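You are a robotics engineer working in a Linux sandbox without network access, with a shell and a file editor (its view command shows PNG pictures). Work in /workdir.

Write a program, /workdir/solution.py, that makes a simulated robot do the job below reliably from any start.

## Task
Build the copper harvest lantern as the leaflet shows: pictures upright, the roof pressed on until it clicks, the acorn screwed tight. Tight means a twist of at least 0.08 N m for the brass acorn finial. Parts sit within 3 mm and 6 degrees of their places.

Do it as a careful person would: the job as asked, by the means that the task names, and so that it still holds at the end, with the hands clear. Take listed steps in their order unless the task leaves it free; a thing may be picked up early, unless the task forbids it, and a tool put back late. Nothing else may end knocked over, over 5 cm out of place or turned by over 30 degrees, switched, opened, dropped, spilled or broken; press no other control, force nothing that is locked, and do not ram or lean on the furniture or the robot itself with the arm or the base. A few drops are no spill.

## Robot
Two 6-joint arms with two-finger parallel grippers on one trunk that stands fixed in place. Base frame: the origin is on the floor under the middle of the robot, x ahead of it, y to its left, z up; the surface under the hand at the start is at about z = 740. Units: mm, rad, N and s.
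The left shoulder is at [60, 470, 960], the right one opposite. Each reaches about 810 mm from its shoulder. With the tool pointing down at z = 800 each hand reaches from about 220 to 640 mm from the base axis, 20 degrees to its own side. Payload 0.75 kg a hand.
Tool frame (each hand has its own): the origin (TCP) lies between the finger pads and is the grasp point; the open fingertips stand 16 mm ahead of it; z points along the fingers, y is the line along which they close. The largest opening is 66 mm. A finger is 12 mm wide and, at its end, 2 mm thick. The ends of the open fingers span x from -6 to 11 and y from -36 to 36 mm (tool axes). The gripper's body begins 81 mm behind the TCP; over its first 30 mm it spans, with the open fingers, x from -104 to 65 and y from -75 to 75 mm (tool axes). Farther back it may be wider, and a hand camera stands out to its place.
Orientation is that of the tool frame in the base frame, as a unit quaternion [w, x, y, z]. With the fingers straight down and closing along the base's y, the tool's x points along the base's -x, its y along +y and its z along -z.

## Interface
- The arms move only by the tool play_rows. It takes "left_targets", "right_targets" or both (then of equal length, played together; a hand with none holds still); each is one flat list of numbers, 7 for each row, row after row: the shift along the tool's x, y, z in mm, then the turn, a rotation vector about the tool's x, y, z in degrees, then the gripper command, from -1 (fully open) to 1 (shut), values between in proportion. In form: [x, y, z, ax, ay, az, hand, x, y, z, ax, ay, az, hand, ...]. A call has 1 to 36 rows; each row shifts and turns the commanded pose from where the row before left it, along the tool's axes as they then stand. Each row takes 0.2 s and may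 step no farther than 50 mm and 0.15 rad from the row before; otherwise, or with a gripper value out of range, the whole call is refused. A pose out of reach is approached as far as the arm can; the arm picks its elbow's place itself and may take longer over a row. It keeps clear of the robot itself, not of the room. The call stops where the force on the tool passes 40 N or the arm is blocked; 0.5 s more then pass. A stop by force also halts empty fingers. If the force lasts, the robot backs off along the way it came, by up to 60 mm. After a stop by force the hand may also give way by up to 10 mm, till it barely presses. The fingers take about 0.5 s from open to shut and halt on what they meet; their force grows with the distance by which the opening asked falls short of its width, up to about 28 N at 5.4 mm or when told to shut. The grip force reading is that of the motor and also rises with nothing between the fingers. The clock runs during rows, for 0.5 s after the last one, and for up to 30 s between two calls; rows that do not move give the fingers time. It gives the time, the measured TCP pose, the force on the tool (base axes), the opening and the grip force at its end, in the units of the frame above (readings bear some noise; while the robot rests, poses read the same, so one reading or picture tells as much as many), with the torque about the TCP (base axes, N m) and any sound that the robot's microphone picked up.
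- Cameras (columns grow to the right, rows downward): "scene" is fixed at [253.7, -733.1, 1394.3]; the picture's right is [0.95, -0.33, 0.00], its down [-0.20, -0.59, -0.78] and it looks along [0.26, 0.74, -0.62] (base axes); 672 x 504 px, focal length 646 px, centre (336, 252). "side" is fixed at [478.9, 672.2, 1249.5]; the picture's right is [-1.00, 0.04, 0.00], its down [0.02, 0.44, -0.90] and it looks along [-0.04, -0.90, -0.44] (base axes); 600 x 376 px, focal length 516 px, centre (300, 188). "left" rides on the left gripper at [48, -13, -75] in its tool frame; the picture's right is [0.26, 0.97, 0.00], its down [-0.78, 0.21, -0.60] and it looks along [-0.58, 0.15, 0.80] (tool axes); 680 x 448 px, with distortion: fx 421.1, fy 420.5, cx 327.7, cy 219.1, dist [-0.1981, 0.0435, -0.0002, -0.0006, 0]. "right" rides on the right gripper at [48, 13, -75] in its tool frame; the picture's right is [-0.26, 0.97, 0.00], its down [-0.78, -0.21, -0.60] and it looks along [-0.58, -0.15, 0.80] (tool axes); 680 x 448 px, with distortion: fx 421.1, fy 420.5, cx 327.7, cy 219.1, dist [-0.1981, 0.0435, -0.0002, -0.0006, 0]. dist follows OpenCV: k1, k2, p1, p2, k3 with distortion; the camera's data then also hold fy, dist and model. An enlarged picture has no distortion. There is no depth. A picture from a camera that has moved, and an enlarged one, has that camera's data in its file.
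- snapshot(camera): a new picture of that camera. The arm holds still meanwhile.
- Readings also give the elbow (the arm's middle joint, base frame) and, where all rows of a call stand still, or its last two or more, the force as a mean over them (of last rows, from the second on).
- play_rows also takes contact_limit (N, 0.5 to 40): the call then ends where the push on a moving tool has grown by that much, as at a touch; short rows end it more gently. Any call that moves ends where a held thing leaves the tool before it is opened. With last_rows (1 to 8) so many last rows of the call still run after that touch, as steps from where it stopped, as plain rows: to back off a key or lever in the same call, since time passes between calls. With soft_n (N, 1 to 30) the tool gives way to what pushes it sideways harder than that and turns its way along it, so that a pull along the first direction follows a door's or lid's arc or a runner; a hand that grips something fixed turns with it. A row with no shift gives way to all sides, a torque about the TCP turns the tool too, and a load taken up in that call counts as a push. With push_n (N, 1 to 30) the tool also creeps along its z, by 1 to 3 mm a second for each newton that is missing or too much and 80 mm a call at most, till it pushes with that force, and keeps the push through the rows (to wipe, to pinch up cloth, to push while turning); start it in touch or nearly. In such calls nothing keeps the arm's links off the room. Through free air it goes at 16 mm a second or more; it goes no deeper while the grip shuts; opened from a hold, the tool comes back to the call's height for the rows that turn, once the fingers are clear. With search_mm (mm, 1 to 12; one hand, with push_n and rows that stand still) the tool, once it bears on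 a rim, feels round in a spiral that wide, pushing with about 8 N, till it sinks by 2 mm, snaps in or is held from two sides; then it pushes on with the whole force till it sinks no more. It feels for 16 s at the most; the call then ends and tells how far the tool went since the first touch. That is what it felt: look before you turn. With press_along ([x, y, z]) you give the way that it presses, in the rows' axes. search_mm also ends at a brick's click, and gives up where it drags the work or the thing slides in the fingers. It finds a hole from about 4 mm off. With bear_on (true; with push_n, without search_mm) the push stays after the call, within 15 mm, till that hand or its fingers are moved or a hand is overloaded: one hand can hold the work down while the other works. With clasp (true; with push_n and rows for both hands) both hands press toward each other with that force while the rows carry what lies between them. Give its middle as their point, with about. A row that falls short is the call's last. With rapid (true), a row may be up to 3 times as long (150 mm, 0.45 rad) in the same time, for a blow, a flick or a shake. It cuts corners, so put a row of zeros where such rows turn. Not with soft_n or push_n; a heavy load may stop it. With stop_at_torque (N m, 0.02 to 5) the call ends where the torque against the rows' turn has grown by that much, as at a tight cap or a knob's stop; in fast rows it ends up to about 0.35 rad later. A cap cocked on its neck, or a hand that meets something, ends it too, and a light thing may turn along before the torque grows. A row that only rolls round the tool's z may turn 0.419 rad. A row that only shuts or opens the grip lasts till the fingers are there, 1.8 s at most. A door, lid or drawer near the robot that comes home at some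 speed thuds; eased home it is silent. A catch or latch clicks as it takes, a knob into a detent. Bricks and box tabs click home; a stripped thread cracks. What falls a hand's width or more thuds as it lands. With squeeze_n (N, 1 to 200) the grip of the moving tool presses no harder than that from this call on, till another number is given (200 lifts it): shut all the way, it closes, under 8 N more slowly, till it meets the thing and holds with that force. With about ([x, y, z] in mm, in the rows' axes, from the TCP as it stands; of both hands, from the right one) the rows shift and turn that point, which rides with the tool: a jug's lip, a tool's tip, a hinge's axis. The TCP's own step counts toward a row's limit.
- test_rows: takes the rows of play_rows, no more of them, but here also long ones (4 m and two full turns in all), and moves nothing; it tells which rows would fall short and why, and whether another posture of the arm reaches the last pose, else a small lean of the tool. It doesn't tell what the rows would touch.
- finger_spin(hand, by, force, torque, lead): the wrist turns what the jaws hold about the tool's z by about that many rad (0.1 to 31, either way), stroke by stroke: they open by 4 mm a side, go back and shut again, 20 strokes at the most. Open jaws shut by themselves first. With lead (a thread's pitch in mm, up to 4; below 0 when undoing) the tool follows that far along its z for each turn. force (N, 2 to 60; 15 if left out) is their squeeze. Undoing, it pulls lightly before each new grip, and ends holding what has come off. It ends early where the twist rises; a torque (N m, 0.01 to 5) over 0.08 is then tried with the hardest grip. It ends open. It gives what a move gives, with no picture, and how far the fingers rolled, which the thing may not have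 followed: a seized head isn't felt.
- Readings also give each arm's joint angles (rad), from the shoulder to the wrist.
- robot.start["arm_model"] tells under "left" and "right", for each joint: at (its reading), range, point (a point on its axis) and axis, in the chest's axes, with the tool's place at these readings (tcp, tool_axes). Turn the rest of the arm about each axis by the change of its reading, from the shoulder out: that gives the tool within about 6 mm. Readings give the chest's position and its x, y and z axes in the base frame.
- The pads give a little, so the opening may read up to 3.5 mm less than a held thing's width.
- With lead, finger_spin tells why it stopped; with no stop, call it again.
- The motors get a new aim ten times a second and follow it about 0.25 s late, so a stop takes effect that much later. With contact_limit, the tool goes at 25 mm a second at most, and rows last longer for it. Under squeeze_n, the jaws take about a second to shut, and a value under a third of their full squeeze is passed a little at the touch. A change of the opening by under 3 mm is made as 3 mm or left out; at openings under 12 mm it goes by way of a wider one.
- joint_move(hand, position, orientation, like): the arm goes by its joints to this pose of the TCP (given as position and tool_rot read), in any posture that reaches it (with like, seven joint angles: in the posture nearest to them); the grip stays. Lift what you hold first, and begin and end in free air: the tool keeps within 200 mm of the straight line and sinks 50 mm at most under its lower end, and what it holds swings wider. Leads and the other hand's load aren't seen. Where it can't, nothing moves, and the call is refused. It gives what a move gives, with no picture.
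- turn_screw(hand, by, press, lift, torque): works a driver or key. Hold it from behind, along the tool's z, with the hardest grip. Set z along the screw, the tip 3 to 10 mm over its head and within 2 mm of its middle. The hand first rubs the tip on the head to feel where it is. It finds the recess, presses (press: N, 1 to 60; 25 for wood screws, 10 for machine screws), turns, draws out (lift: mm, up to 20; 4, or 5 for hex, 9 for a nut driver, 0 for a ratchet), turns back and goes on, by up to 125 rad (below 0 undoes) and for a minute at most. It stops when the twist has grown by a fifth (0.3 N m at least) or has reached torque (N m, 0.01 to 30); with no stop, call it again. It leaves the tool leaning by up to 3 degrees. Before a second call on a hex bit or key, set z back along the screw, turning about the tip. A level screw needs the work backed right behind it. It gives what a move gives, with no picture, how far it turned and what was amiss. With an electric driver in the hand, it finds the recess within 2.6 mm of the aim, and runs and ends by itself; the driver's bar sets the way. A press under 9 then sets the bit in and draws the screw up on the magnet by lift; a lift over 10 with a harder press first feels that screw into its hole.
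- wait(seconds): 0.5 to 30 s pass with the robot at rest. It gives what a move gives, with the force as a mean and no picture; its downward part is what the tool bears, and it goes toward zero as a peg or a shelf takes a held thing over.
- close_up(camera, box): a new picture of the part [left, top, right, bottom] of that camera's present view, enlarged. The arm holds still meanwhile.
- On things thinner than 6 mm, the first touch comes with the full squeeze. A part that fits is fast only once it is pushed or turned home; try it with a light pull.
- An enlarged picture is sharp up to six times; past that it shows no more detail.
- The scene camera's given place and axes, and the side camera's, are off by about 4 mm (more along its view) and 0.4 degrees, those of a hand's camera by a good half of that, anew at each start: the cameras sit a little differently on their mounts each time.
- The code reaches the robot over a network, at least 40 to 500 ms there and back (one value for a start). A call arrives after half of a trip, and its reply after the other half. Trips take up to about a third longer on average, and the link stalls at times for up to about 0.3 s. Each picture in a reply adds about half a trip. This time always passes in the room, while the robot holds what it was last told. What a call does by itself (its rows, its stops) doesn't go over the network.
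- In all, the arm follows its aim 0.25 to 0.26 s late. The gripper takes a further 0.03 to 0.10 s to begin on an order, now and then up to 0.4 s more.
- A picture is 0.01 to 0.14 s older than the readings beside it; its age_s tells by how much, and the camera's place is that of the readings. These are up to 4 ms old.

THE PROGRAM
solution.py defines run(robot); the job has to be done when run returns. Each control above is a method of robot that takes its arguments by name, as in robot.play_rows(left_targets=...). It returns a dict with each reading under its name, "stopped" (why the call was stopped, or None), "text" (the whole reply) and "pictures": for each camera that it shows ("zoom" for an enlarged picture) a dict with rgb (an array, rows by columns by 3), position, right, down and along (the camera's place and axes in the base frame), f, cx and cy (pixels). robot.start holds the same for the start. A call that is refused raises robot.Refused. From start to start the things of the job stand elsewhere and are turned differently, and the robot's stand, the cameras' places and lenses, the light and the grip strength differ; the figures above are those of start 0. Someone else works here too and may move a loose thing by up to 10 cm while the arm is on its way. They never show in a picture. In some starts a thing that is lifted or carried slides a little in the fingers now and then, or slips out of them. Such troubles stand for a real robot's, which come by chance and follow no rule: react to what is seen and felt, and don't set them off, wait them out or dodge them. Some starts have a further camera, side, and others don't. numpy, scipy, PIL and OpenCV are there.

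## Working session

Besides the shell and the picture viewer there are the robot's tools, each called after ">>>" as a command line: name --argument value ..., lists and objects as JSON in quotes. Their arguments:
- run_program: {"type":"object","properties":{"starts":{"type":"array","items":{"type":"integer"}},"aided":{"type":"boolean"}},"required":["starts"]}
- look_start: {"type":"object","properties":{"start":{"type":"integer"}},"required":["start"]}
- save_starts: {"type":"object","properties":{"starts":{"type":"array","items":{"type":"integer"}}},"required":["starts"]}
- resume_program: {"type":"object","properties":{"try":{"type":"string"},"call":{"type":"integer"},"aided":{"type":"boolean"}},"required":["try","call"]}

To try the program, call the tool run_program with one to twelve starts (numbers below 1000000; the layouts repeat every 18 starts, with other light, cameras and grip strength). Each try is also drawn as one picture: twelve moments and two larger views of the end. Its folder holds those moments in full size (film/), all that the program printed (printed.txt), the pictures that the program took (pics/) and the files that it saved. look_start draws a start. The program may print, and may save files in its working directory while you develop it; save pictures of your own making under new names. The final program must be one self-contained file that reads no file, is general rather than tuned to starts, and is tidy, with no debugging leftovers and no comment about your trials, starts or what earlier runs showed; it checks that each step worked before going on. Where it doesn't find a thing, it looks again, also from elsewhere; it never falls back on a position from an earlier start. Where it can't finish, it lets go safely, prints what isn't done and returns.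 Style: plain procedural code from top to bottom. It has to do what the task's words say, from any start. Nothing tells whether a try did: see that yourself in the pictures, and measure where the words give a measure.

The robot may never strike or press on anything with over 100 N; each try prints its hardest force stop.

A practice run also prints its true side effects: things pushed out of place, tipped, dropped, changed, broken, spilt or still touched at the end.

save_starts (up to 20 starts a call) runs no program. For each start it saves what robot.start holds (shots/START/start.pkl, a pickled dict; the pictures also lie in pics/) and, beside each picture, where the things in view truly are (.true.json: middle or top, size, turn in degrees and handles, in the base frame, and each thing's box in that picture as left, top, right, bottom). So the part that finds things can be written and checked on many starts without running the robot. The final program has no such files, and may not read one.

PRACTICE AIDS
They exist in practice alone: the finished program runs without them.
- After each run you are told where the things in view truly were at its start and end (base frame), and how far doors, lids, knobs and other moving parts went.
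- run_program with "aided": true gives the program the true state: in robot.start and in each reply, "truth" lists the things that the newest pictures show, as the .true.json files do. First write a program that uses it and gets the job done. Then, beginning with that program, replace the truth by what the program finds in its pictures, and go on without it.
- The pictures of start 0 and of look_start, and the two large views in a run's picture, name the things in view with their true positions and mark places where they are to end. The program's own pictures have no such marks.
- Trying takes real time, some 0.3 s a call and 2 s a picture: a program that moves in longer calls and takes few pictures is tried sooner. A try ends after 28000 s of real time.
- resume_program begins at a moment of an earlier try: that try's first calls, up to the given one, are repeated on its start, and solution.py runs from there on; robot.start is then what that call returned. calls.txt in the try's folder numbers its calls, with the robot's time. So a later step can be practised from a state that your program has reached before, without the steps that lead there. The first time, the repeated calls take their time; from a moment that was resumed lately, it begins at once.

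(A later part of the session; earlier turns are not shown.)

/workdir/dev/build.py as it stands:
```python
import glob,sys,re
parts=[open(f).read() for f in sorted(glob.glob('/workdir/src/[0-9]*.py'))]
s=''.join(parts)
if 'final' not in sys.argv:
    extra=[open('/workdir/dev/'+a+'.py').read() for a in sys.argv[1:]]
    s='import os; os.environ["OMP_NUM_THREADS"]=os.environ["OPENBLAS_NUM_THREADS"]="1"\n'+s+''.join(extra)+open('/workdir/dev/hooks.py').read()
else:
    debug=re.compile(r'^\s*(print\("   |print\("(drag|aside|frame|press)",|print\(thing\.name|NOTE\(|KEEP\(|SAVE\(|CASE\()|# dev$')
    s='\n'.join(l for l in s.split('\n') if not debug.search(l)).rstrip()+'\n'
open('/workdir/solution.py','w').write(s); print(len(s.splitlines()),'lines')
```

```bash
cd /workdir && python3 dev/build.py keep x_seed x_slip && python3 -c "import ast;ast.parse(open('solution.py').read())" && cat src/75_tracking.py
```

```text
2562 lines
# ---------------------------------------------------------------- keeping track of the things

IN_HAND = ([2, 0.7, 2], [0.008, 0.04, 0.008])
COARSE, FINE = (8, 5, 3.5, 2.5, 1.5, 1.2), (2.5, 1.5, 1.2)
SIDE_STEPS = {"hand": {0: (3.5, 7, 11), 2: (3.5, 7, 11), 3: (0.016,), 4: (0.05, 0.13)},
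              "holder": {0: (3.5, 7, 11), 3: (0.035, 0.07)},
              "table": {0: (3,), 1: (3,)}, "lantern": {0: (3,), 1: (3,), 2: (3,)},
              "askew": {0: (4,), 1: (4,), 2: (4,), 3: (0.3,), 4: (0.3,), 5: (0.3,)}}


def place_at(thing, place):
    for rider in riders(thing):
        rider.pose = place @ inverse(thing.pose) @ rider.pose
    thing.pose = place


def refit(views, loose, reaches=COARSE):
    """Fits things to the views, each as far as the table, a slot or a hand leaves it free."""
    before, hands = [thing.pose for thing in loose], [arm for arm in arms.values() if arm.load is not None]
    for thing in loose:
        loosen_resting(thing)
    for arm in hands:
        loosen(arm.load, IN_HAND, tool_pose(arm))
    fit(views, loose, reaches=reaches)
    for thing, old, new in zip(loose, before, [thing.pose for thing in loose]):
        thing.pose = old
        place_at(thing, new)
    for arm in hands:
        arm.load.held = inverse(tool_pose(arm)) @ arm.load.pose


def views_of(points, names):
    """Enlarged pictures of these points from those of the cameras that can see them."""
    views = []
    for name in names:
        view = present_view(name)
        seen = in_picture(view, pixels(view, points)) & ~behind_platform(view.pose[:3, 3], points)
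        for arm in arms.values():
            if arm.name != name:
                seen &= ~blocked(arm_balls(arm, arm.q, arm.opening), view.pose[:3, 3], points)
        if seen.mean() > 0.3:
            views.append(close_up(name, points))
    return views


def locate(views, thing):
    """Fits a thing to the views. As a fit may catch on a parallel edge, it tries the neighbouring ones too."""
    def trial(place, reaches=FINE):
        copies = [copy_of(view) for view in views]
        place_at(thing, place)
        refit(copies, [thing], reaches)
        hits, total = evidence(copies, thing)
        return Record(pose=thing.pose, share=hits / total, merit=hits ** 2 / total)

    best = trial(thing.pose)
    steps = [thing.pivot @ motion(sign * size * np.eye(6)[axis]) @ inverse(thing.pivot) for sign in SIGNS
             for axis, sizes in SIDE_STEPS[thing.where].items() for size in sizes]
    while best.share < 0.88:
        rival = max([trial(best.pose, COARSE)] + [trial(step @ best.pose) for step in steps], key=lambda one: one.merit)
        NOTE(f"{best.share:.2f} {rival.merit / (best.merit + 1e-9):.2f}")
        if rival.merit < 1.1 * best.merit + 1:
            break
        best = rival
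    place_at(thing, best.pose)
    refit(views, [thing], FINE)


def measure_load(arm, views, base=None):
    """Measures how a thing lies in the fingers, where it may have slid, and where its base is."""
    CASE("load", views, arm.name, base and base.name)
    thing = arm.load
    start = thing.pose  # dev
    if base is not None:
        before = base.pose  # dev
        locate(views, base)
        print("   base", between(before, base.pose) * DEG, support(views, base), NOTES())
        expect_seen(views, base)
    locate(views, thing)
    refit(views, [thing] if base is None else [base, thing], FINE)
    print("   load", between(start, thing.pose) * DEG, support(views, thing), *[f"{v.camera.name} {support([v], thing):.2f}" for v in views], NOTES())
    KEEP(views)


def lose_track(thing):
    """Notes that a thing has to be sought anew, and with it the holder or the frame that it was in."""
    if thing.where == "lantern":
        things["frame"].astray, thing.seat = True, inverse(things["frame"].pose) @ thing.pose
    elif thing.where == "holder":
        things["holder"].astray = True
    thing.where, thing.astray = "table", True


def expect_seen(views, thing):
    """Raises the alarm if the views ought to show a thing and do not."""
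    if evidence(views, thing)[1] > 30 and showing(views, thing) < FAIR:
        KEEP(views)
        lose_track(thing)
        raise Trouble(f"the {thing.name} is not where it was")


def sits_at(views, thing, place):
    """Whether the views show a part down in its seat in the lantern, which guides it sideways."""
    trial = Record(**{**vars(thing), "pose": place, "where": "lantern"})
    locate(views, trial)
    print("   seated", thing.name, between(place, trial.pose) * DEG, showing(views, trial), own_colour(views, trial), NOTES())
    is_there = showing(views, trial) > max(FAIR, 0.76 - own_colour(views, trial))
    return is_there and trial.pose[2, 3] < place[2, 3] + 2.5 and alike(thing.shape, place, trial.pose, 8, 0.07)


def with_riders(thing):
    """A stand-in for a thing together with all that rides on it."""
    solids = [solid(carry(inverse(thing.pose) @ rider.pose, one.corners))
              for rider in riders(thing) for one in rider.shape.bulk]
    group = moved(thing, thing.pose)
    if solids:
        group.shape = make_shape(thing.shape.solids + solids, thing.shape.colour, 1)
    return group


def empty_slots():
    taken = [pane.pose[:3, 3] for pane in riders(things["holder"])]
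    slots = [things["holder"].pose @ shift(0, y, SLOT_FLOOR) for y in SLOTS]
    return [slot for slot in slots if all(length(slot[:3, 3] - spot) > 25 for spot in taken)]


def try_lodgings(thing, flat, views):
    """Weighs a round thing's best pose on the table against those askew; gives how well it shows, how and where."""
    def fitted(place, where, count, reaches=FINE):
        trial = Record(**{**vars(thing), "pose": place, "where": where})
        trial.views = [copy_of(view) for view in best_views(trial, views, count)]
        refit(trial.views, [trial], reaches)
        trial.quality = showing(trial.views, trial)
        return trial

    best = fitted(flat, "table", 6)
    if best.quality < 0.78:
        trials = [fitted(place, "askew", 4, (2.5, 2.5, 2.5, *FINE)) for place in likely_lodgings(thing, views)]
        for trial in sorted(trials, key=lambda one: -one.quality)[:2]:
            locate(trial.views, trial)
            rival = fitted(trial.pose, "askew", 6)
            best = max(best, rival, key=lambda one: one.quality + 0.08 * (one.where == "table"))
    return best.quality, best.pose, best.where


def find_again(thing, views):
    """Seeks a thing, with what rides on it: in its seat, in the holder's slots, on the table and on others."""
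    if thing.seat is not None:
        place = things["frame"].pose @ thing.seat
        if sits_at(best_views(moved(thing, place), views, 4), thing, place):
            thing.pose, thing.where, thing.astray = place, "lantern", False
            return
    group, carried = with_riders(thing), riders(thing)
    for rider in carried:
        del things[rider.name]
    as_before = [thing.pose] if carry(thing.pose, thing.shape.skin)[:, 2].min() < TABLE + 4 else []
    found = [(*try_places(group, as_before + likely_places(group, views), views), "table")]
    if thing.kind in PANE_HALF:
        found += [(*try_places(thing, [slot], views, IN_SLOT, slot), "holder") for slot in empty_slots()]
    if thing.shape.turns == 0:
        found = [try_lodgings(thing, found[0][1], views)]
    things.update({rider.name: rider for rider in carried})
    quality, place, where = max(found, key=lambda one: one[0])
    print("   find again", thing.name, quality, place[:3, 3], where)
    if quality > FAIR:
        if thing.shape.turns == 2 and is_upright(place) and place[:3, 0] @ thing.pose[:3, 0] < 0:
            place = place @ spin(z=np.pi)
        place_at(thing, place)
        thing.where, thing.astray = where, False


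def is_gone(thing, views):
    """Whether the views ought to show a thing that stands on the table, and do not."""
    shown = sum((m.weight * m.outer).sum() for m in match_all(views, [thing], 2.6))
    quality = try_places(thing, [thing.pose], views, pivot=pose(middle(thing)))[0]
    NOTE(f"{thing.name[:5]} {shown:.0f} {quality:.2f}")
    return shown > 20 and quality < 0.35 * shown / (shown + 6)


def check_table():
    """Makes sure that the things are still where they were, and seeks those that are not."""
    views = [snapshot(name) for name in fixed_cameras()]
    for thing in things.values():
        thing.astray = thing.astray or (thing.where == "table" and is_gone(thing, views))
    print("   table:", NOTES())
    views = []
    for turn in TURNS:
        astray = [thing for thing in things.values() if thing.astray]
        if astray:
            views = views[-14:] + look_around(turn)
            for thing in sorted(astray, key=lambda thing: (thing.kind not in ("frame", "holder"), -thing.shape.radius)):
                find_again(thing, views)
    for thing in things.values():
        if thing.astray:
            raise Trouble(f"the {thing.name} is not to be found")


def watch_postures(arm, points):
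    """Postures from which the hand's camera has these points in view, the best first."""
    centre, tools, costs = points.mean(0), [], []
    for bearing, height, distance, turn in product(ROUND, np.radians([12, 25, 40]), (230, 290, 370, 470),
                                                   np.radians([0, 45, -45, 90, -90, 180])):
        gaze = pose(centre) @ spin(z=bearing) @ spin(x=-np.pi / 2 - height) @ spin(z=np.pi + turn)
        tools.append(gaze @ shift(z=-distance) @ inverse(arm.mount))
        costs.append(distance / 80 + abs(height - 0.4))
    postures = joints_for(arm, np.array(tools))
    costs = costs + strain(postures) + 0.3 * np.abs(postures - arm.q).max(1)
    return [(costs[k], postures[k]) for k in np.argsort(costs) if costs[k] < np.inf]


def post_watch(arm, points, busy):
    """Places a hand to watch these points, across the scene camera's view and clear of the other hand's busy poses."""
    busy, centre, best = joints_for(arm.other, np.array(busy)), points.mean(0), (np.inf, arm.rest)
    balls = arm_balls(arm.other, busy[0], arm.other.opening)
    around = [thing for thing in standing() if length(middle(thing)[:2] - centre[:2]) > 70]
    for cost, q in watch_postures(arm, points):
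        if cost > best[0]:
            break
        tool = tool_pose(arm, q)
        eye, gap = (tool @ arm.mount)[:3, 3], min(arm_gap(arm, q, other_q) for other_q in busy)
        if gap > 30 and hand_clearance(tool, WIDEST, things.values()) > 25:
            unseen = blocked(balls, eye, points) | hidden_by(around, eye, points) | behind_platform(eye, points)
            cost += 8 * unseen.mean()
            cost += 1.5 * (unit((eye - centre)[:2]) @ unit((cameras["scene"].eye - centre)[:2])) ** 2
            best = min(best, (cost, q), key=lambda choice: choice[0])
    if np.abs(best[1] - arm.q).max() > 0.1:
        travel(arm, best[1])
```

>>> run_program --starts '[8,14,105,108,114,2]'

```text
start 8: the program ran to its end; ended at 1691 s after 1048 calls; force stops 0; side effects: none; picture: runs/039_start8/film.png
truly, at the start (base frame, mm): copper lantern frame middle [641.0, 336.0, 804.0], turned 30.0 degrees; slim flameless candle middle [640.0, -31.0, 787.0], turned 99.0 degrees; red berry ring middle [454.0, 206.0, 746.0], turned -143.0 degrees; wide pumpkin pane middle [533.0, -150.0, 803.0], turned -92.0 degrees; wide pumpkin pane middle [457.0, -148.0, 803.0], turned -92.0 degrees; narrow leaf pane middle [495.0, -149.0, 803.0], turned -92.0 degrees; narrow leaf pane middle [419.0, -147.0, 803.0], turned -92.0 degrees; copper lantern roof middle [382.0, 51.0, 772.0], turned -4.0 degrees; brass acorn finial middle [371.0, 248.0, 752.0], turned 92.0 degrees
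truly, at the end (base frame, mm): copper lantern frame middle [296.0, -10.0, 804.0], turned 24.0 degrees; slim flameless candle middle [296.0, -10.0, 803.0], turned -176.0 degrees; red berry ring middle [296.0, -10.0, 768.0], turned 147.0 degrees; wide pumpkin pane middle [281.0, 23.0, 811.0], turned -156.0 degrees; wide pumpkin pane middle [311.0, -43.0, 811.0], turned 24.0 degrees; narrow leaf pane middle [252.0, -30.0, 811.0], turned -66.0 degrees; narrow leaf pane middle [340.0, 10.0, 811.0], turned 114.0 degrees; copper lantern roof middle [296.0, -10.0, 894.0], turned 24.0 degrees; brass acorn finial middle [296.0, -10.0, 936.0], turned 64.0 degrees

start 14: the program ran to its end; ended at 1678 s after 961 calls; force stops 0; side effects: none; picture: runs/039_start14/film.png
truly, at the start (base frame, mm): copper lantern frame middle [313.0, -72.0, 804.0], turned 141.0 degrees; slim flameless candle middle [633.0, 304.0, 787.0], turned -134.0 degrees; red berry ring middle [492.0, 293.0, 746.0], turned 152.0 degrees; wide pumpkin pane middle [558.0, -236.0, 803.0], turned -119.0 degrees; wide pumpkin pane middle [492.0, -200.0, 803.0], turned -119.0 degrees; narrow leaf pane middle [525.0, -218.0, 803.0], turned -119.0 degrees; narrow leaf pane middle [458.0, -181.0, 803.0], turned -119.0 degrees; copper lantern roof middle [514.0, 91.0, 772.0], turned -142.0 degrees; brass acorn finial middle [407.0, 154.0, 752.0], turned -147.0 degrees
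truly, at the end (base frame, mm): copper lantern frame middle [297.0, -34.0, 804.0], turned 126.0 degrees; slim flameless candle middle [297.0, -35.0, 803.0], turned -172.0 degrees; red berry ring middle [297.0, -35.0, 768.0], turned 136.0 degrees; wide pumpkin pane middle [268.0, -56.0, 811.0], turned 126.0 degrees; wide pumpkin pane middle [326.0, -14.0, 811.0], turned 125.0 degrees; narrow leaf pane middle [269.0, 4.0, 811.0], turned -144.0 degrees; narrow leaf pane middle [324.0, -73.0, 811.0], turned -144.0 degrees; copper lantern roof middle [297.0, -34.0, 894.0], turned 125.0 degrees; brass acorn finial middle [297.0, -34.0, 936.0], turned -90.0 degrees

start 105: the program ran to its end; ended at 1949 s after 1137 calls; force stops 0; side effects: none; picture: runs/039_start105/film.png
truly, at the start (base frame, mm): copper lantern frame middle [583.0, 141.0, 804.0], turned -63.0 degrees; slim flameless candle middle [460.0, 178.0, 787.0], turned -43.0 degrees; red berry ring middle [315.0, 242.0, 746.0], turned -48.0 degrees; wide pumpkin pane middle [546.0, -70.0, 803.0], turned -58.0 degrees; wide pumpkin pane middle [482.0, -110.0, 803.0], turned -58.0 degrees; narrow leaf pane middle [514.0, -90.0, 803.0], turned -58.0 degrees; narrow leaf pane middle [450.0, -130.0, 803.0], turned -58.0 degrees; copper lantern roof middle [404.0, 444.0, 772.0], turned 108.0 degrees; brass acorn finial middle [319.0, 63.0, 752.0], turned -121.0 degrees; large orange stacking pumpkin middle [530.0, -1000.0, 762.0], turned -90.0 degrees
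truly, at the end (base frame, mm): copper lantern frame middle [287.0, -19.0, 804.0], turned -64.0 degrees; slim flameless candle middle [286.0, -19.0, 803.0], turned -23.0 degrees; red berry ring middle [286.0, -19.0, 768.0], turned -93.0 degrees; wide pumpkin pane middle [255.0, -34.0, 811.0], turned 116.0 degrees; wide pumpkin pane middle [319.0, -3.0, 811.0], turned -64.0 degrees; narrow leaf pane middle [307.0, -62.0, 811.0], turned 26.0 degrees; narrow leaf pane middle [265.0, 24.0, 811.0], turned 26.0 degrees; copper lantern roof middle [287.0, -19.0, 894.0], turned -64.0 degrees; brass acorn finial middle [287.0, -19.0, 936.0], turned 69.0 degrees

start 108: the program ran to its end; ended at 2041 s after 1256 calls; force stops 0; side effects: none; picture: runs/039_start108/film.png
truly, at the start (base frame, mm): copper lantern frame middle [433.0, -64.0, 804.0], turned -108.0 degrees; slim flameless candle middle [303.0, -191.0, 787.0], turned 74.0 degrees; red berry ring middle [483.0, 68.0, 746.0], turned 41.0 degrees; wide pumpkin pane middle [543.0, -274.0, 803.0], turned -110.0 degrees; wide pumpkin pane middle [471.0, -248.0, 803.0], turned -110.0 degrees; narrow leaf pane middle [507.0, -261.0, 803.0], turned -110.0 degrees; narrow leaf pane middle [436.0, -234.0, 803.0], turned -110.0 degrees; copper lantern roof middle [625.0, 83.0, 772.0], turned -98.0 degrees; brass acorn finial middle [638.0, -207.0, 752.0], turned 47.0 degrees; pane holder middle [491.0, -255.0, 752.0], turned -110.0 degrees
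truly, at the end (base frame, mm): copper lantern frame middle [303.0, -32.0, 804.0], turned -120.0 degrees; slim flameless candle middle [303.0, -31.0, 803.0], turned -165.0 degrees; red berry ring middle [304.0, -32.0, 768.0], turned -91.0 degrees; wide pumpkin pane middle [335.0, -50.0, 811.0], turned 60.0 degrees; wide pumpkin pane middle [272.0, -14.0, 811.0], turned -120.0 degrees; narrow leaf pane middle [280.0, -74.0, 811.0], turned -30.0 degrees; narrow leaf pane middle [327.0, 10.0, 811.0], turned 150.0 degrees; copper lantern roof middle [303.0, -32.0, 894.0], turned -119.0 degrees; brass acorn finial middle [303.0, -32.0, 936.0], turned 159.0 degrees

start 114: the program ran to its end; ended at 584 s after 233 calls; force stops 0; side effects: none; picture: runs/039_start114/film.png
truly, at the start (base frame, mm): copper lantern frame middle [501.0, 47.0, 804.0], turned -84.0 degrees; slim flameless candle middle [566.0, -207.0, 787.0], turned 51.0 degrees; red berry ring middle [495.0, 190.0, 746.0], turned -21.0 degrees; wide pumpkin pane middle [457.0, -183.0, 803.0], turned -77.0 degrees; wide pumpkin pane middle [383.0, -200.0, 803.0], turned -77.0 degrees; narrow leaf pane middle [420.0, -192.0, 803.0], turned -77.0 degrees; narrow leaf pane middle [346.0, -209.0, 803.0], turned -77.0 degrees; copper lantern roof middle [360.0, 67.0, 772.0], turned 82.0 degrees; brass acorn finial middle [430.0, -75.0, 752.0], turned -124.0 degrees; pane holder middle [403.0, -196.0, 752.0], turned -77.0 degrees
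truly, at the end (base frame, mm): copper lantern frame middle [287.0, -24.0, 804.0], turned -82.0 degrees; slim flameless candle middle [280.0, -147.0, 760.0], turned 144.0 degrees; red berry ring middle [495.0, 190.0, 746.0], turned -21.0 degrees; wide pumpkin pane middle [457.0, -183.0, 803.0], turned -77.0 degrees; wide pumpkin pane middle [383.0, -200.0, 803.0], turned -77.0 degrees; narrow leaf pane middle [420.0, -192.0, 803.0], turned -77.0 degrees; narrow leaf pane middle [346.0, -209.0, 803.0], turned -77.0 degrees; copper lantern roof middle [319.0, 220.0, 772.0], turned 179.0 degrees; brass acorn finial middle [430.0, -75.0, 752.0], turned -124.0 degrees

start 2: the program ran to its end; ended at 774 s after 308 calls; force stops 0; side effects: none; picture: runs/039_start2/film.png
truly, at the start (base frame, mm): copper lantern frame middle [476.0, 32.0, 804.0], turned 67.0 degrees; slim flameless candle middle [333.0, 217.0, 787.0], turned -83.0 degrees; red berry ring middle [333.0, -15.0, 746.0], turned -74.0 degrees; wide pumpkin pane middle [471.0, -141.0, 803.0], turned -97.0 degrees; wide pumpkin pane middle [396.0, -133.0, 803.0], turned -97.0 degrees; narrow leaf pane middle [433.0, -137.0, 803.0], turned -97.0 degrees; narrow leaf pane middle [358.0, -128.0, 803.0], turned -97.0 degrees; copper lantern roof middle [485.0, 267.0, 772.0], turned 151.0 degrees; brass acorn finial middle [574.0, -119.0, 752.0], turned 55.0 degrees; pane holder middle [417.0, -135.0, 752.0], turned -97.0 degrees
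truly, at the end (base frame, mm): copper lantern frame middle [283.0, -14.0, 804.0], turned 67.0 degrees; slim flameless candle middle [284.0, -14.0, 803.0], turned 1.0 degrees; red berry ring middle [197.0, -134.0, 769.0], turned 92.0 degrees; wide pumpkin pane middle [471.0, -141.0, 803.0], turned -97.0 degrees; wide pumpkin pane middle [396.0, -133.0, 803.0], turned -97.0 degrees; narrow leaf pane middle [433.0, -137.0, 803.0], turned -97.0 degrees; narrow leaf pane middle [364.0, -129.0, 803.0], turned -97.0 degrees; copper lantern roof middle [485.0, 267.0, 772.0], turned 151.0 degrees; brass acorn finial middle [574.0, -119.0, 752.0], turned 55.0 degrees
```

```bash
cd /workdir && for s in 8 14 105 108 114 2; do echo "== $s"; grep -n "DROP\|Trouble\|find again\|Giving\|Not done\|built\|aside\|shove" runs/039_start$s/log.txt | cut -c1-200; done
```

```text
== 8
4:[34] aside roof left 0 0 [410. 430. 740.] 8.2
20:[92] aside candle right 44 44 [ 590. -320.  740.] 10.0
31:[146] DROP candle [338.28 -77.71 964.42] frame [295.86 -15.73]
32:[150] Trouble: staged slip.
35:[187]    find again candle 0.83 [330.4  -96.49 759.78] table
36:[187] aside candle right 40 50 [ 440. -350.  740.] 10.08
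191:[672] aside acorn left 40 57 [410. 220. 740.] 7.93
202:[729] DROP acorn [314.59  16.   968.73] frame [295.6  -15.57]
203:[733] Trouble: staged slip.
206:[770]    find again acorn 0.91 [378.93  55.27 754.44] table
207:[770] aside acorn left 40 57 [440. 100. 740.] 10.39
235:[1048]    find again frame 0.86 [289.95  -9.31 740.15] table
238:[1048] The lantern is built.
== 14
31:[130] DROP ring [314.7   -8.8  897.11] frame [290.35 -32.38]
32:[134] Trouble: staged slip.
35:[172]    find again ring 0.76 [371.69  46.07 739.87] table
154:[548] aside acorn left 40 57 [410. 160. 740.] 9.65
165:[598] DROP acorn [326.11  18.04 966.92] frame [290.5  -32.33]
166:[602] Trouble: staged slip.
169:[640]    find again acorn 0.63 [431.58  55.1  754.53] table
170:[640] aside acorn left 40 57 [440.  70. 740.] 8.09
207:[961]    find again frame 0.87 [291.19 -30.17 740.27] table
210:[961] The lantern is built.
== 105
4:[35] aside acorn right 40 57 [ 530. -290.  740.] 29.9
11:[62] Trouble: the acorn is not where it was.
13:[98]    find again acorn 0.87 [ 532.97 -290.    740.09] table
27:[145] DROP candle [346.4   64.61 954.82] frame [288.86 -27.24]
28:[149] Trouble: staged slip.
31:[187]    find again candle 0.87 [319.66  75.67 760.16] table
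32:[187] aside candle left 0 0 [398.   191.18 760.  ] 4.06
39:[222] aside candle left 40 50 [410. 130. 740.] 6.67
205:[790] DROP acorn [ 406.21 -165.85  959.1 ] frame [289.63 -28.37]
206:[794] Trouble: staged slip.
209:[833]    find again acorn 0.9 [ 405.63 -166.21  747.59] askew
210:[833] aside acorn right 20 20 [ 350. -230.  740.] 3.27
241:[1137]    find again frame 0.8 [288.77 -24.43 740.18] table
244:[1137] The lantern is built.
== 108
40:[157] DROP ring [364.02  50.9  938.19] frame [298.46 -34.29]
41:[161] Trouble: staged slip.
44:[198]    find again ring 0.84 [350.08  45.08 740.12] table
45:[198] aside ring left 20 20 [350. 160. 740.] 6.44
156:[577] Trouble: a move was stopped: stopped in row 5 (left hand): the held thing left the tool; the commanded pose is now the measured one.
159:[615]    find again roof 0.98 [556.18  54.79 740.04] table
184:[693] aside acorn right 30 30 [478.5  -94.72 754.3 ] 13.78
192:[727] Trouble: the acorn is not where it was.
194:[761]    find again acorn 0.92 [488.28 -89.45 754.62] table
195:[761] aside acorn right 10 10 [478.5  -94.72 754.3 ] 11.72
202:[797] aside acorn right 10 10 [ 414.4  -396.42  754.3 ] 11.76
209:[827] aside acorn right 10 10 [ 542.02 -182.02  754.3 ] 10.63
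216:[854] aside acorn right 40 57 [ 620. -320.  740.] 11.48
227:[902] DROP acorn [ 498.18 -207.97  935.6 ] frame [299.63 -34.37]
228:[906] Trouble: staged slip.
231:[943]    find again acorn 0.87 [ 498.14 -207.66  766.07] askew
232:[943] aside acorn right 11 10 [ 320. -230.  740.] 5.15
266:[1256]    find again frame 0.84 [295.28 -30.89 740.15] table
269:[1256] The lantern is built.
== 114
4:[34] aside roof left 0 0 [320. 220. 740.] 8.96
24:[109] DROP candle [ 339.73 -107.24  985.5 ] frame [289.87 -24.29]
25:[113] Trouble: staged slip.
28:[150]    find again candle 0.73 [ 301.58 -102.74  760.09] table
29:[150]    shove candle right 20 [  6.21 -23.18   0.  ] 10.64
34:[200]    find again candle 0.8 [ 309.9  -109.21  760.07] table
35:[200] Trouble: no hand can move the candle.
37:[205] Trouble: no hand can move the candle.
39:[210] Trouble: no hand can move the candle.
41:[215] Trouble: no hand can move the candle.
43:[220] Trouble: no hand can move the candle.
45:[225] Trouble: no hand can move the candle.
47:[230] Trouble: no hand can move the candle.
48:[233] Giving up: no hand can move the candle.
49:[233] Not done: set the candle in its socket; lay the berry ring over the candle; bring the panes in reach; slide the first pumpkin pane in; slide the second pumpkin pane in; slide the first leaf p
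== 2
4:[34] aside ring right 0 0 [ 530. -320.  740.] 12.23
24:[117] DROP candle [331.27 173.96 887.1 ] frame [286.52 -15.76]
25:[121] Trouble: staged slip.
28:[158]    find again candle 0.9 [333.12 173.74 740.05] table
51:[234] DROP ring [ 348.6  -139.89  968.25] frame [285.93 -15.69]
52:[238] Trouble: staged slip.
55:[275]    find again ring 0.78 [ 204.57 -135.53  769.66] askew
56:[275] Trouble: no hand can move the ring.
58:[280] Trouble: no hand can move the ring.
60:[285] Trouble: no hand can move the ring.
62:[290] Trouble: no hand can move the ring.
64:[295] Trouble: no hand can move the ring.
66:[300] Trouble: no hand can move the ring.
68:[305] Trouble: no hand can move the ring.
69:[308] Giving up: no hand can move the ring.
70:[308] Not done: lay the berry ring over the candle; bring the panes in reach; slide the first pumpkin pane in; slide the second pumpkin pane in; slide the first leaf pane in; put the holder back; s
```

View /workdir/runs/039_start114/film.png

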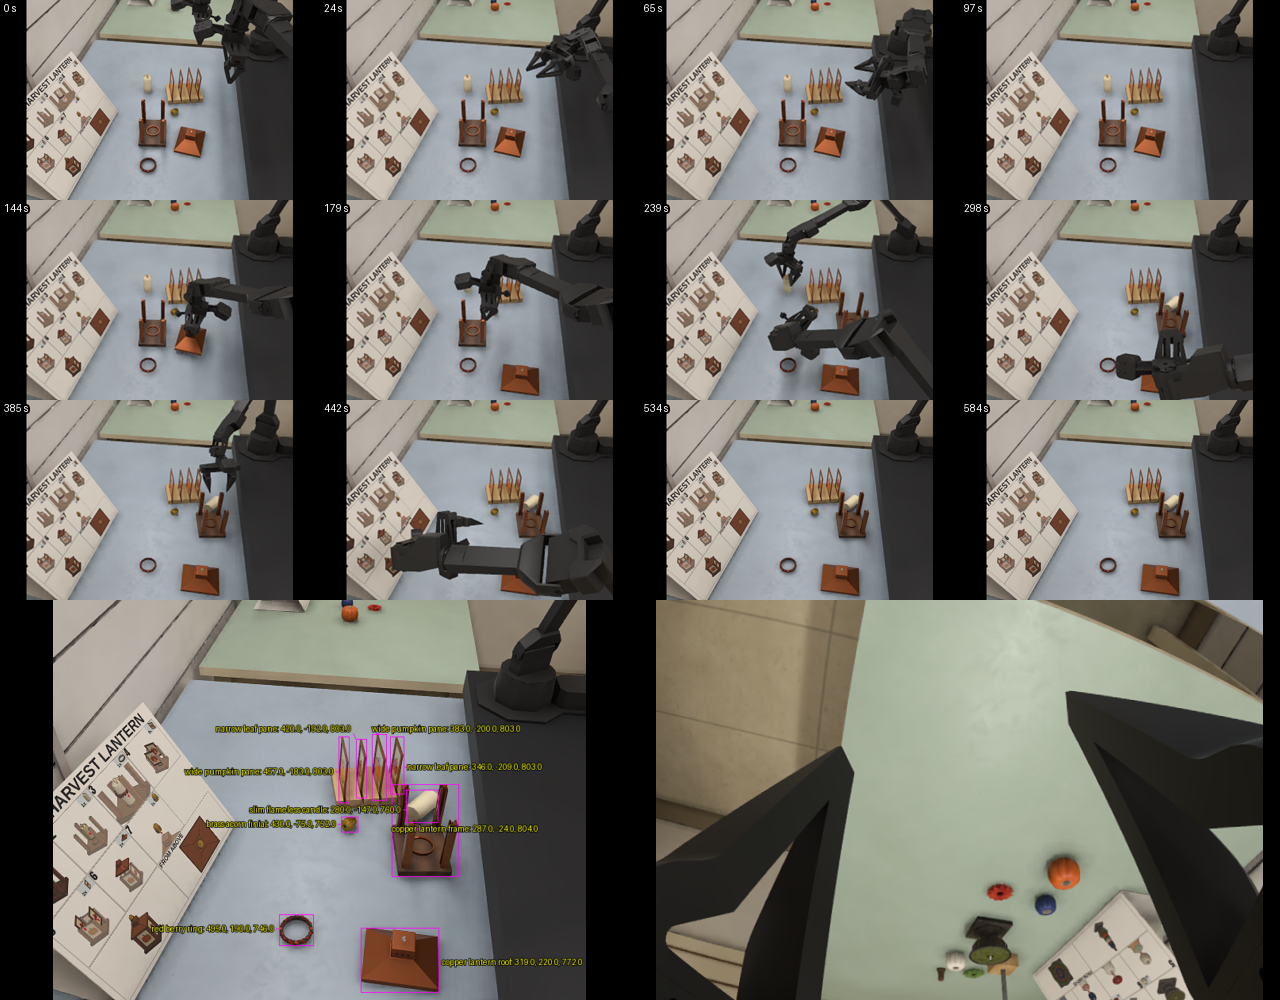

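```bash
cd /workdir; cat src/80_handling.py
```

```text
# ---------------------------------------------------------------- taking, sliding and setting down

def make_way(arm, tools):
    """Sends the other arm to rest if it is in the way of these tool poses."""
    if min(arm_gap(arm, q, arm.other.q) for q in joints_for(arm, np.array(tools))) < 25:
        go_to_rest(arm.other)


def look_at(arm, thing):
    """Corrects a thing's pose with the hand's own camera and with the others that can see it."""
    others = [name for name in cameras if name != arm.name]
    views = [snapshot(arm.name)] + views_of(carry(thing.pose, thing.shape.skin), others)
    before = thing.pose  # dev
    CASE("look", views, arm.name, thing.name)
    locate(views, thing)
    print("   look", thing.name, between(before, thing.pose) * DEG, agreement(views, [thing]), support(views, thing), len(views), NOTES())
    expect_seen(views, thing)


def shut_on(arm, thing, widths):
    """Shuts the fingers on a thing, and tells which of these widths it has between them."""
    set_jaws(arm, 0)
    pause()
    if not max(1.5, min(widths) - 6) < arm.opening < max(widths) + 3:
        print("   opening", arm.opening, widths)
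        lose_track(thing)
        raise Trouble(f"the {thing.name} is not between the fingers")
    return np.abs(np.array(widths) - PAD_GIVE - arm.opening).argmin()


def reach_for(plan):
    """Goes to a thing in two stages, with a look after each; gives the tool's intended pose at it."""
    arm, thing, grip = plan.arm, plan.thing, plan.grip
    make_way(arm, [plan.near, plan.take, plan.above])
    travel(arm, joints_for(arm, plan.near))
    look_at(arm, thing)
    set_jaws(arm, grip.opening)
    close = pose(32 * unit((plan.near - plan.take)[:3, 3])) @ thing.pose @ grip.pose
    expect_free(slide(arm, close))
    settle(arm, close, 1.2)
    look_at(arm, thing)
    take = thing.pose @ grip.pose
    expect_free(slide(arm, take, 8))
    settle(arm, take, 0.8)
    return take


def take_hold(plan):
    """Shuts the fingers on a thing and notes how it lies between them."""
    arm, thing, take = plan.arm, plan.thing, reach_for(plan)
    outcomes = [plan.grip, *plan.grip.squarer]
    grip = outcomes[shut_on(arm, thing, [one.width for one in outcomes])]
    miss = between(tool_pose(arm), take)
    print("   took", arm.opening, miss * DEG, np.round([one.width for one in outcomes], 1) if outcomes[1:] else "")
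    thing.held, thing.width = motion(miss * (1, 0, 1, 0, 1, 0)) @ inverse(grip.pose), arm.opening
    thing.taken_at, thing.where, arm.load = thing.pose, "hand", thing


def pick_up(plan):
    if plan.thing.where != "hand":
        take_hold(plan)
        arm, take = plan.arm, tool_pose(plan.arm)
        expect_free(slide(arm, shift(z=20) @ take, 7))
        expect_free(slide(arm, pose(take[:3, 3] - plan.take[:3, 3]) @ plan.above))


def holding(arm, place):
    """The tool's pose at which what it holds has this pose."""
    return place @ inverse(arm.load.held)


def let_go(arm, where, gap=12.0):
    ease_off(arm)
    arm.load.where, arm.load = where, None
    set_jaws(arm, arm.opening + gap)
    pause()


def withdraw(arm, step):
    """Takes the open hand away by this step, straight at first, and then opens it wide."""
    expect_free(slide(arm, pose(22 * unit(step)) @ tool_pose(arm), 8))
    expect_free(slide(arm, stand_off(arm, tool_pose(arm), step - 22 * unit(step))[0]))
    set_jaws(arm, WIDEST)


def drag(plan, base):
    """Slides the frame or the holder by a post or a pane."""
    arm, handle = plan.arm, plan.thing
    print("drag", base.name, arm.name, np.array(plan.shifts).round().tolist(), plan.cost)
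    make_way(arm, [pose(step) @ plan.take for step in plan.shifts] + [plan.leave])
    where = handle.where
    take_hold(plan)
    take = tool_pose(arm)
    try:
        for step in plan.shifts:
            expect_free(slide(arm, pose(step) @ take, 12, free=False))
    finally:
        way = (tool_pose(arm) - take)[:3, 3] * (1, 1, 0)
        let_go(arm, where, 16)
        handle.pose = handle.taken_at
        place_at(base, pose(way) @ base.pose)
    withdraw(arm, -APPROACH * take[:3, 2])
    look_at(arm, base)


def shove(plan):
    """Pushes a thing into the open with the fingertips, and finds it there."""
    arm = plan.arm
    print("   shove", plan.thing.name, arm.name, TILT(plan.take), plan.shifts[0], plan.cost)
    make_way(arm, [pose(plan.shifts[0]) @ plan.take, plan.leave])
    take = reach_for(plan)
    lose_track(plan.thing)
    expect_free(slide(arm, pose(plan.shifts[0]) @ take, 4, free=False))
    withdraw(arm, -APPROACH * take[:3, 2])
    check_table()


def set_down(plan, where="table"):
    """Stands what the hand holds at the plan's goal."""
    arm, thing = plan.arm, plan.thing
    make_way(arm, [shift(z=height) @ holding(arm, plan.goal) for height in (0, plan.entry)])
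    travel(arm, joints_for(arm, holding(arm, shift(z=plan.entry) @ plan.goal)))
    measure_load(arm, views_of(carry(thing.pose, thing.shape.skin), cameras))
    hover = holding(arm, shift(z=6 if where == "table" else 20) @ plan.goal)
    expect_free(slide(arm, hover, 12))
    settle(arm, hover, 1.0 if where == "table" else 0.4, thing.held[2, 3])
    slide(arm, holding(arm, shift(z=-1.5) @ plan.goal), 3, free=False)
    print("   set down", between(plan.goal, thing.pose) * DEG)
    let_go(arm, where, 16)
    thing.stops.append(plan.goal[:2, 3])
    thing.pose = pose(np.r_[thing.pose[:2, 3], plan.goal[2, 3]], plan.goal[:3, :3])
    withdraw(arm, plan.entry * UP)
    look_at(arm, thing)


def move_aside(thing, keep_free=()):
    """Stands a thing on a free and handy spot, or a pane in an empty slot."""
    def plan_aside():
        if thing.kind not in PANE_HALF:
            return plan_relay(thing, keep_free)
        return plan_move(thing, [slot @ spin(z=yaw) for slot in empty_slots() for yaw in (0, np.pi)], PANE_HEIGHT + 12)

    plan = plan_aside()
    push = plan_shove(thing) if plan is None and thing.where in ("table", "askew") else None
    if push is not None:
        shove(push)
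        plan = plan_aside()
    if plan is None:
        raise Trouble(f"no hand can move the {thing.name}")
    print("aside", thing.name, plan.arm.name, TILT(plan.take), TILT(plan.goal @ plan.grip.pose), plan.goal[:3, 3], plan.cost)
    pick_up(plan)
    if not alike(thing.shape, thing.held, inverse(plan.grip.pose), 10, 0.1):
        plan = plan_aside() or plan
        print("   anew", TILT(plan.goal @ plan.grip.pose), plan.goal[:3, 3], plan.cost)
    set_down(plan, "holder" if thing.kind in PANE_HALF else "table")


def put_down_here(arm):
    """Lowers what a hand holds onto whatever is below it, and lets go."""
    others, skin = others_than(arm.load), carry(arm.load.pose, arm.load.shape.skin)
    drop = skin[:, 2].min() - TABLE
    drop = next((way for way in np.arange(drop) if distance_to(others, skin - way * UP) <= 0), drop)
    slide(arm, shift(z=-drop) @ tool_pose(arm), 5, free=False)
    let_go(arm, "table")
    withdraw(arm, HOP * UP)


def straighten_up():
    """Stands on the table what the hands hold and, if they can get at it, what has fallen onto other things."""
    for arm in arms.values():
        if arm.load is not None:
            move_aside(arm.load)
    for thing in list(things.values()):
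        if thing.where == "askew" and (plan_relay(thing) or plan_shove(thing)):
            move_aside(thing)


def recover():
    """After trouble: notes what has been lost, and takes the hands up and clear of the things."""
    pause()
    for arm in arms.values():
        if has_lost(arm):
            lose_track(arm.load)
            arm.load.pose, arm.load = arm.load.taken_at, None
        if arm.load is None and arm.asked == 0:
            ease_off(arm)
            set_jaws(arm, arm.opening + 16)
        for _ in range(8):
            up, cost = stand_off(arm, tool_pose(arm), 20 * UP)
            if clearance(arm, arm.q) > 15 or np.isinf(cost) or line(arm, tool_pose(arm), up, 8) is None:
                break
            slide(arm, up, 8, free=False)
        if arm.load is None:
            set_jaws(arm, WIDEST)
```

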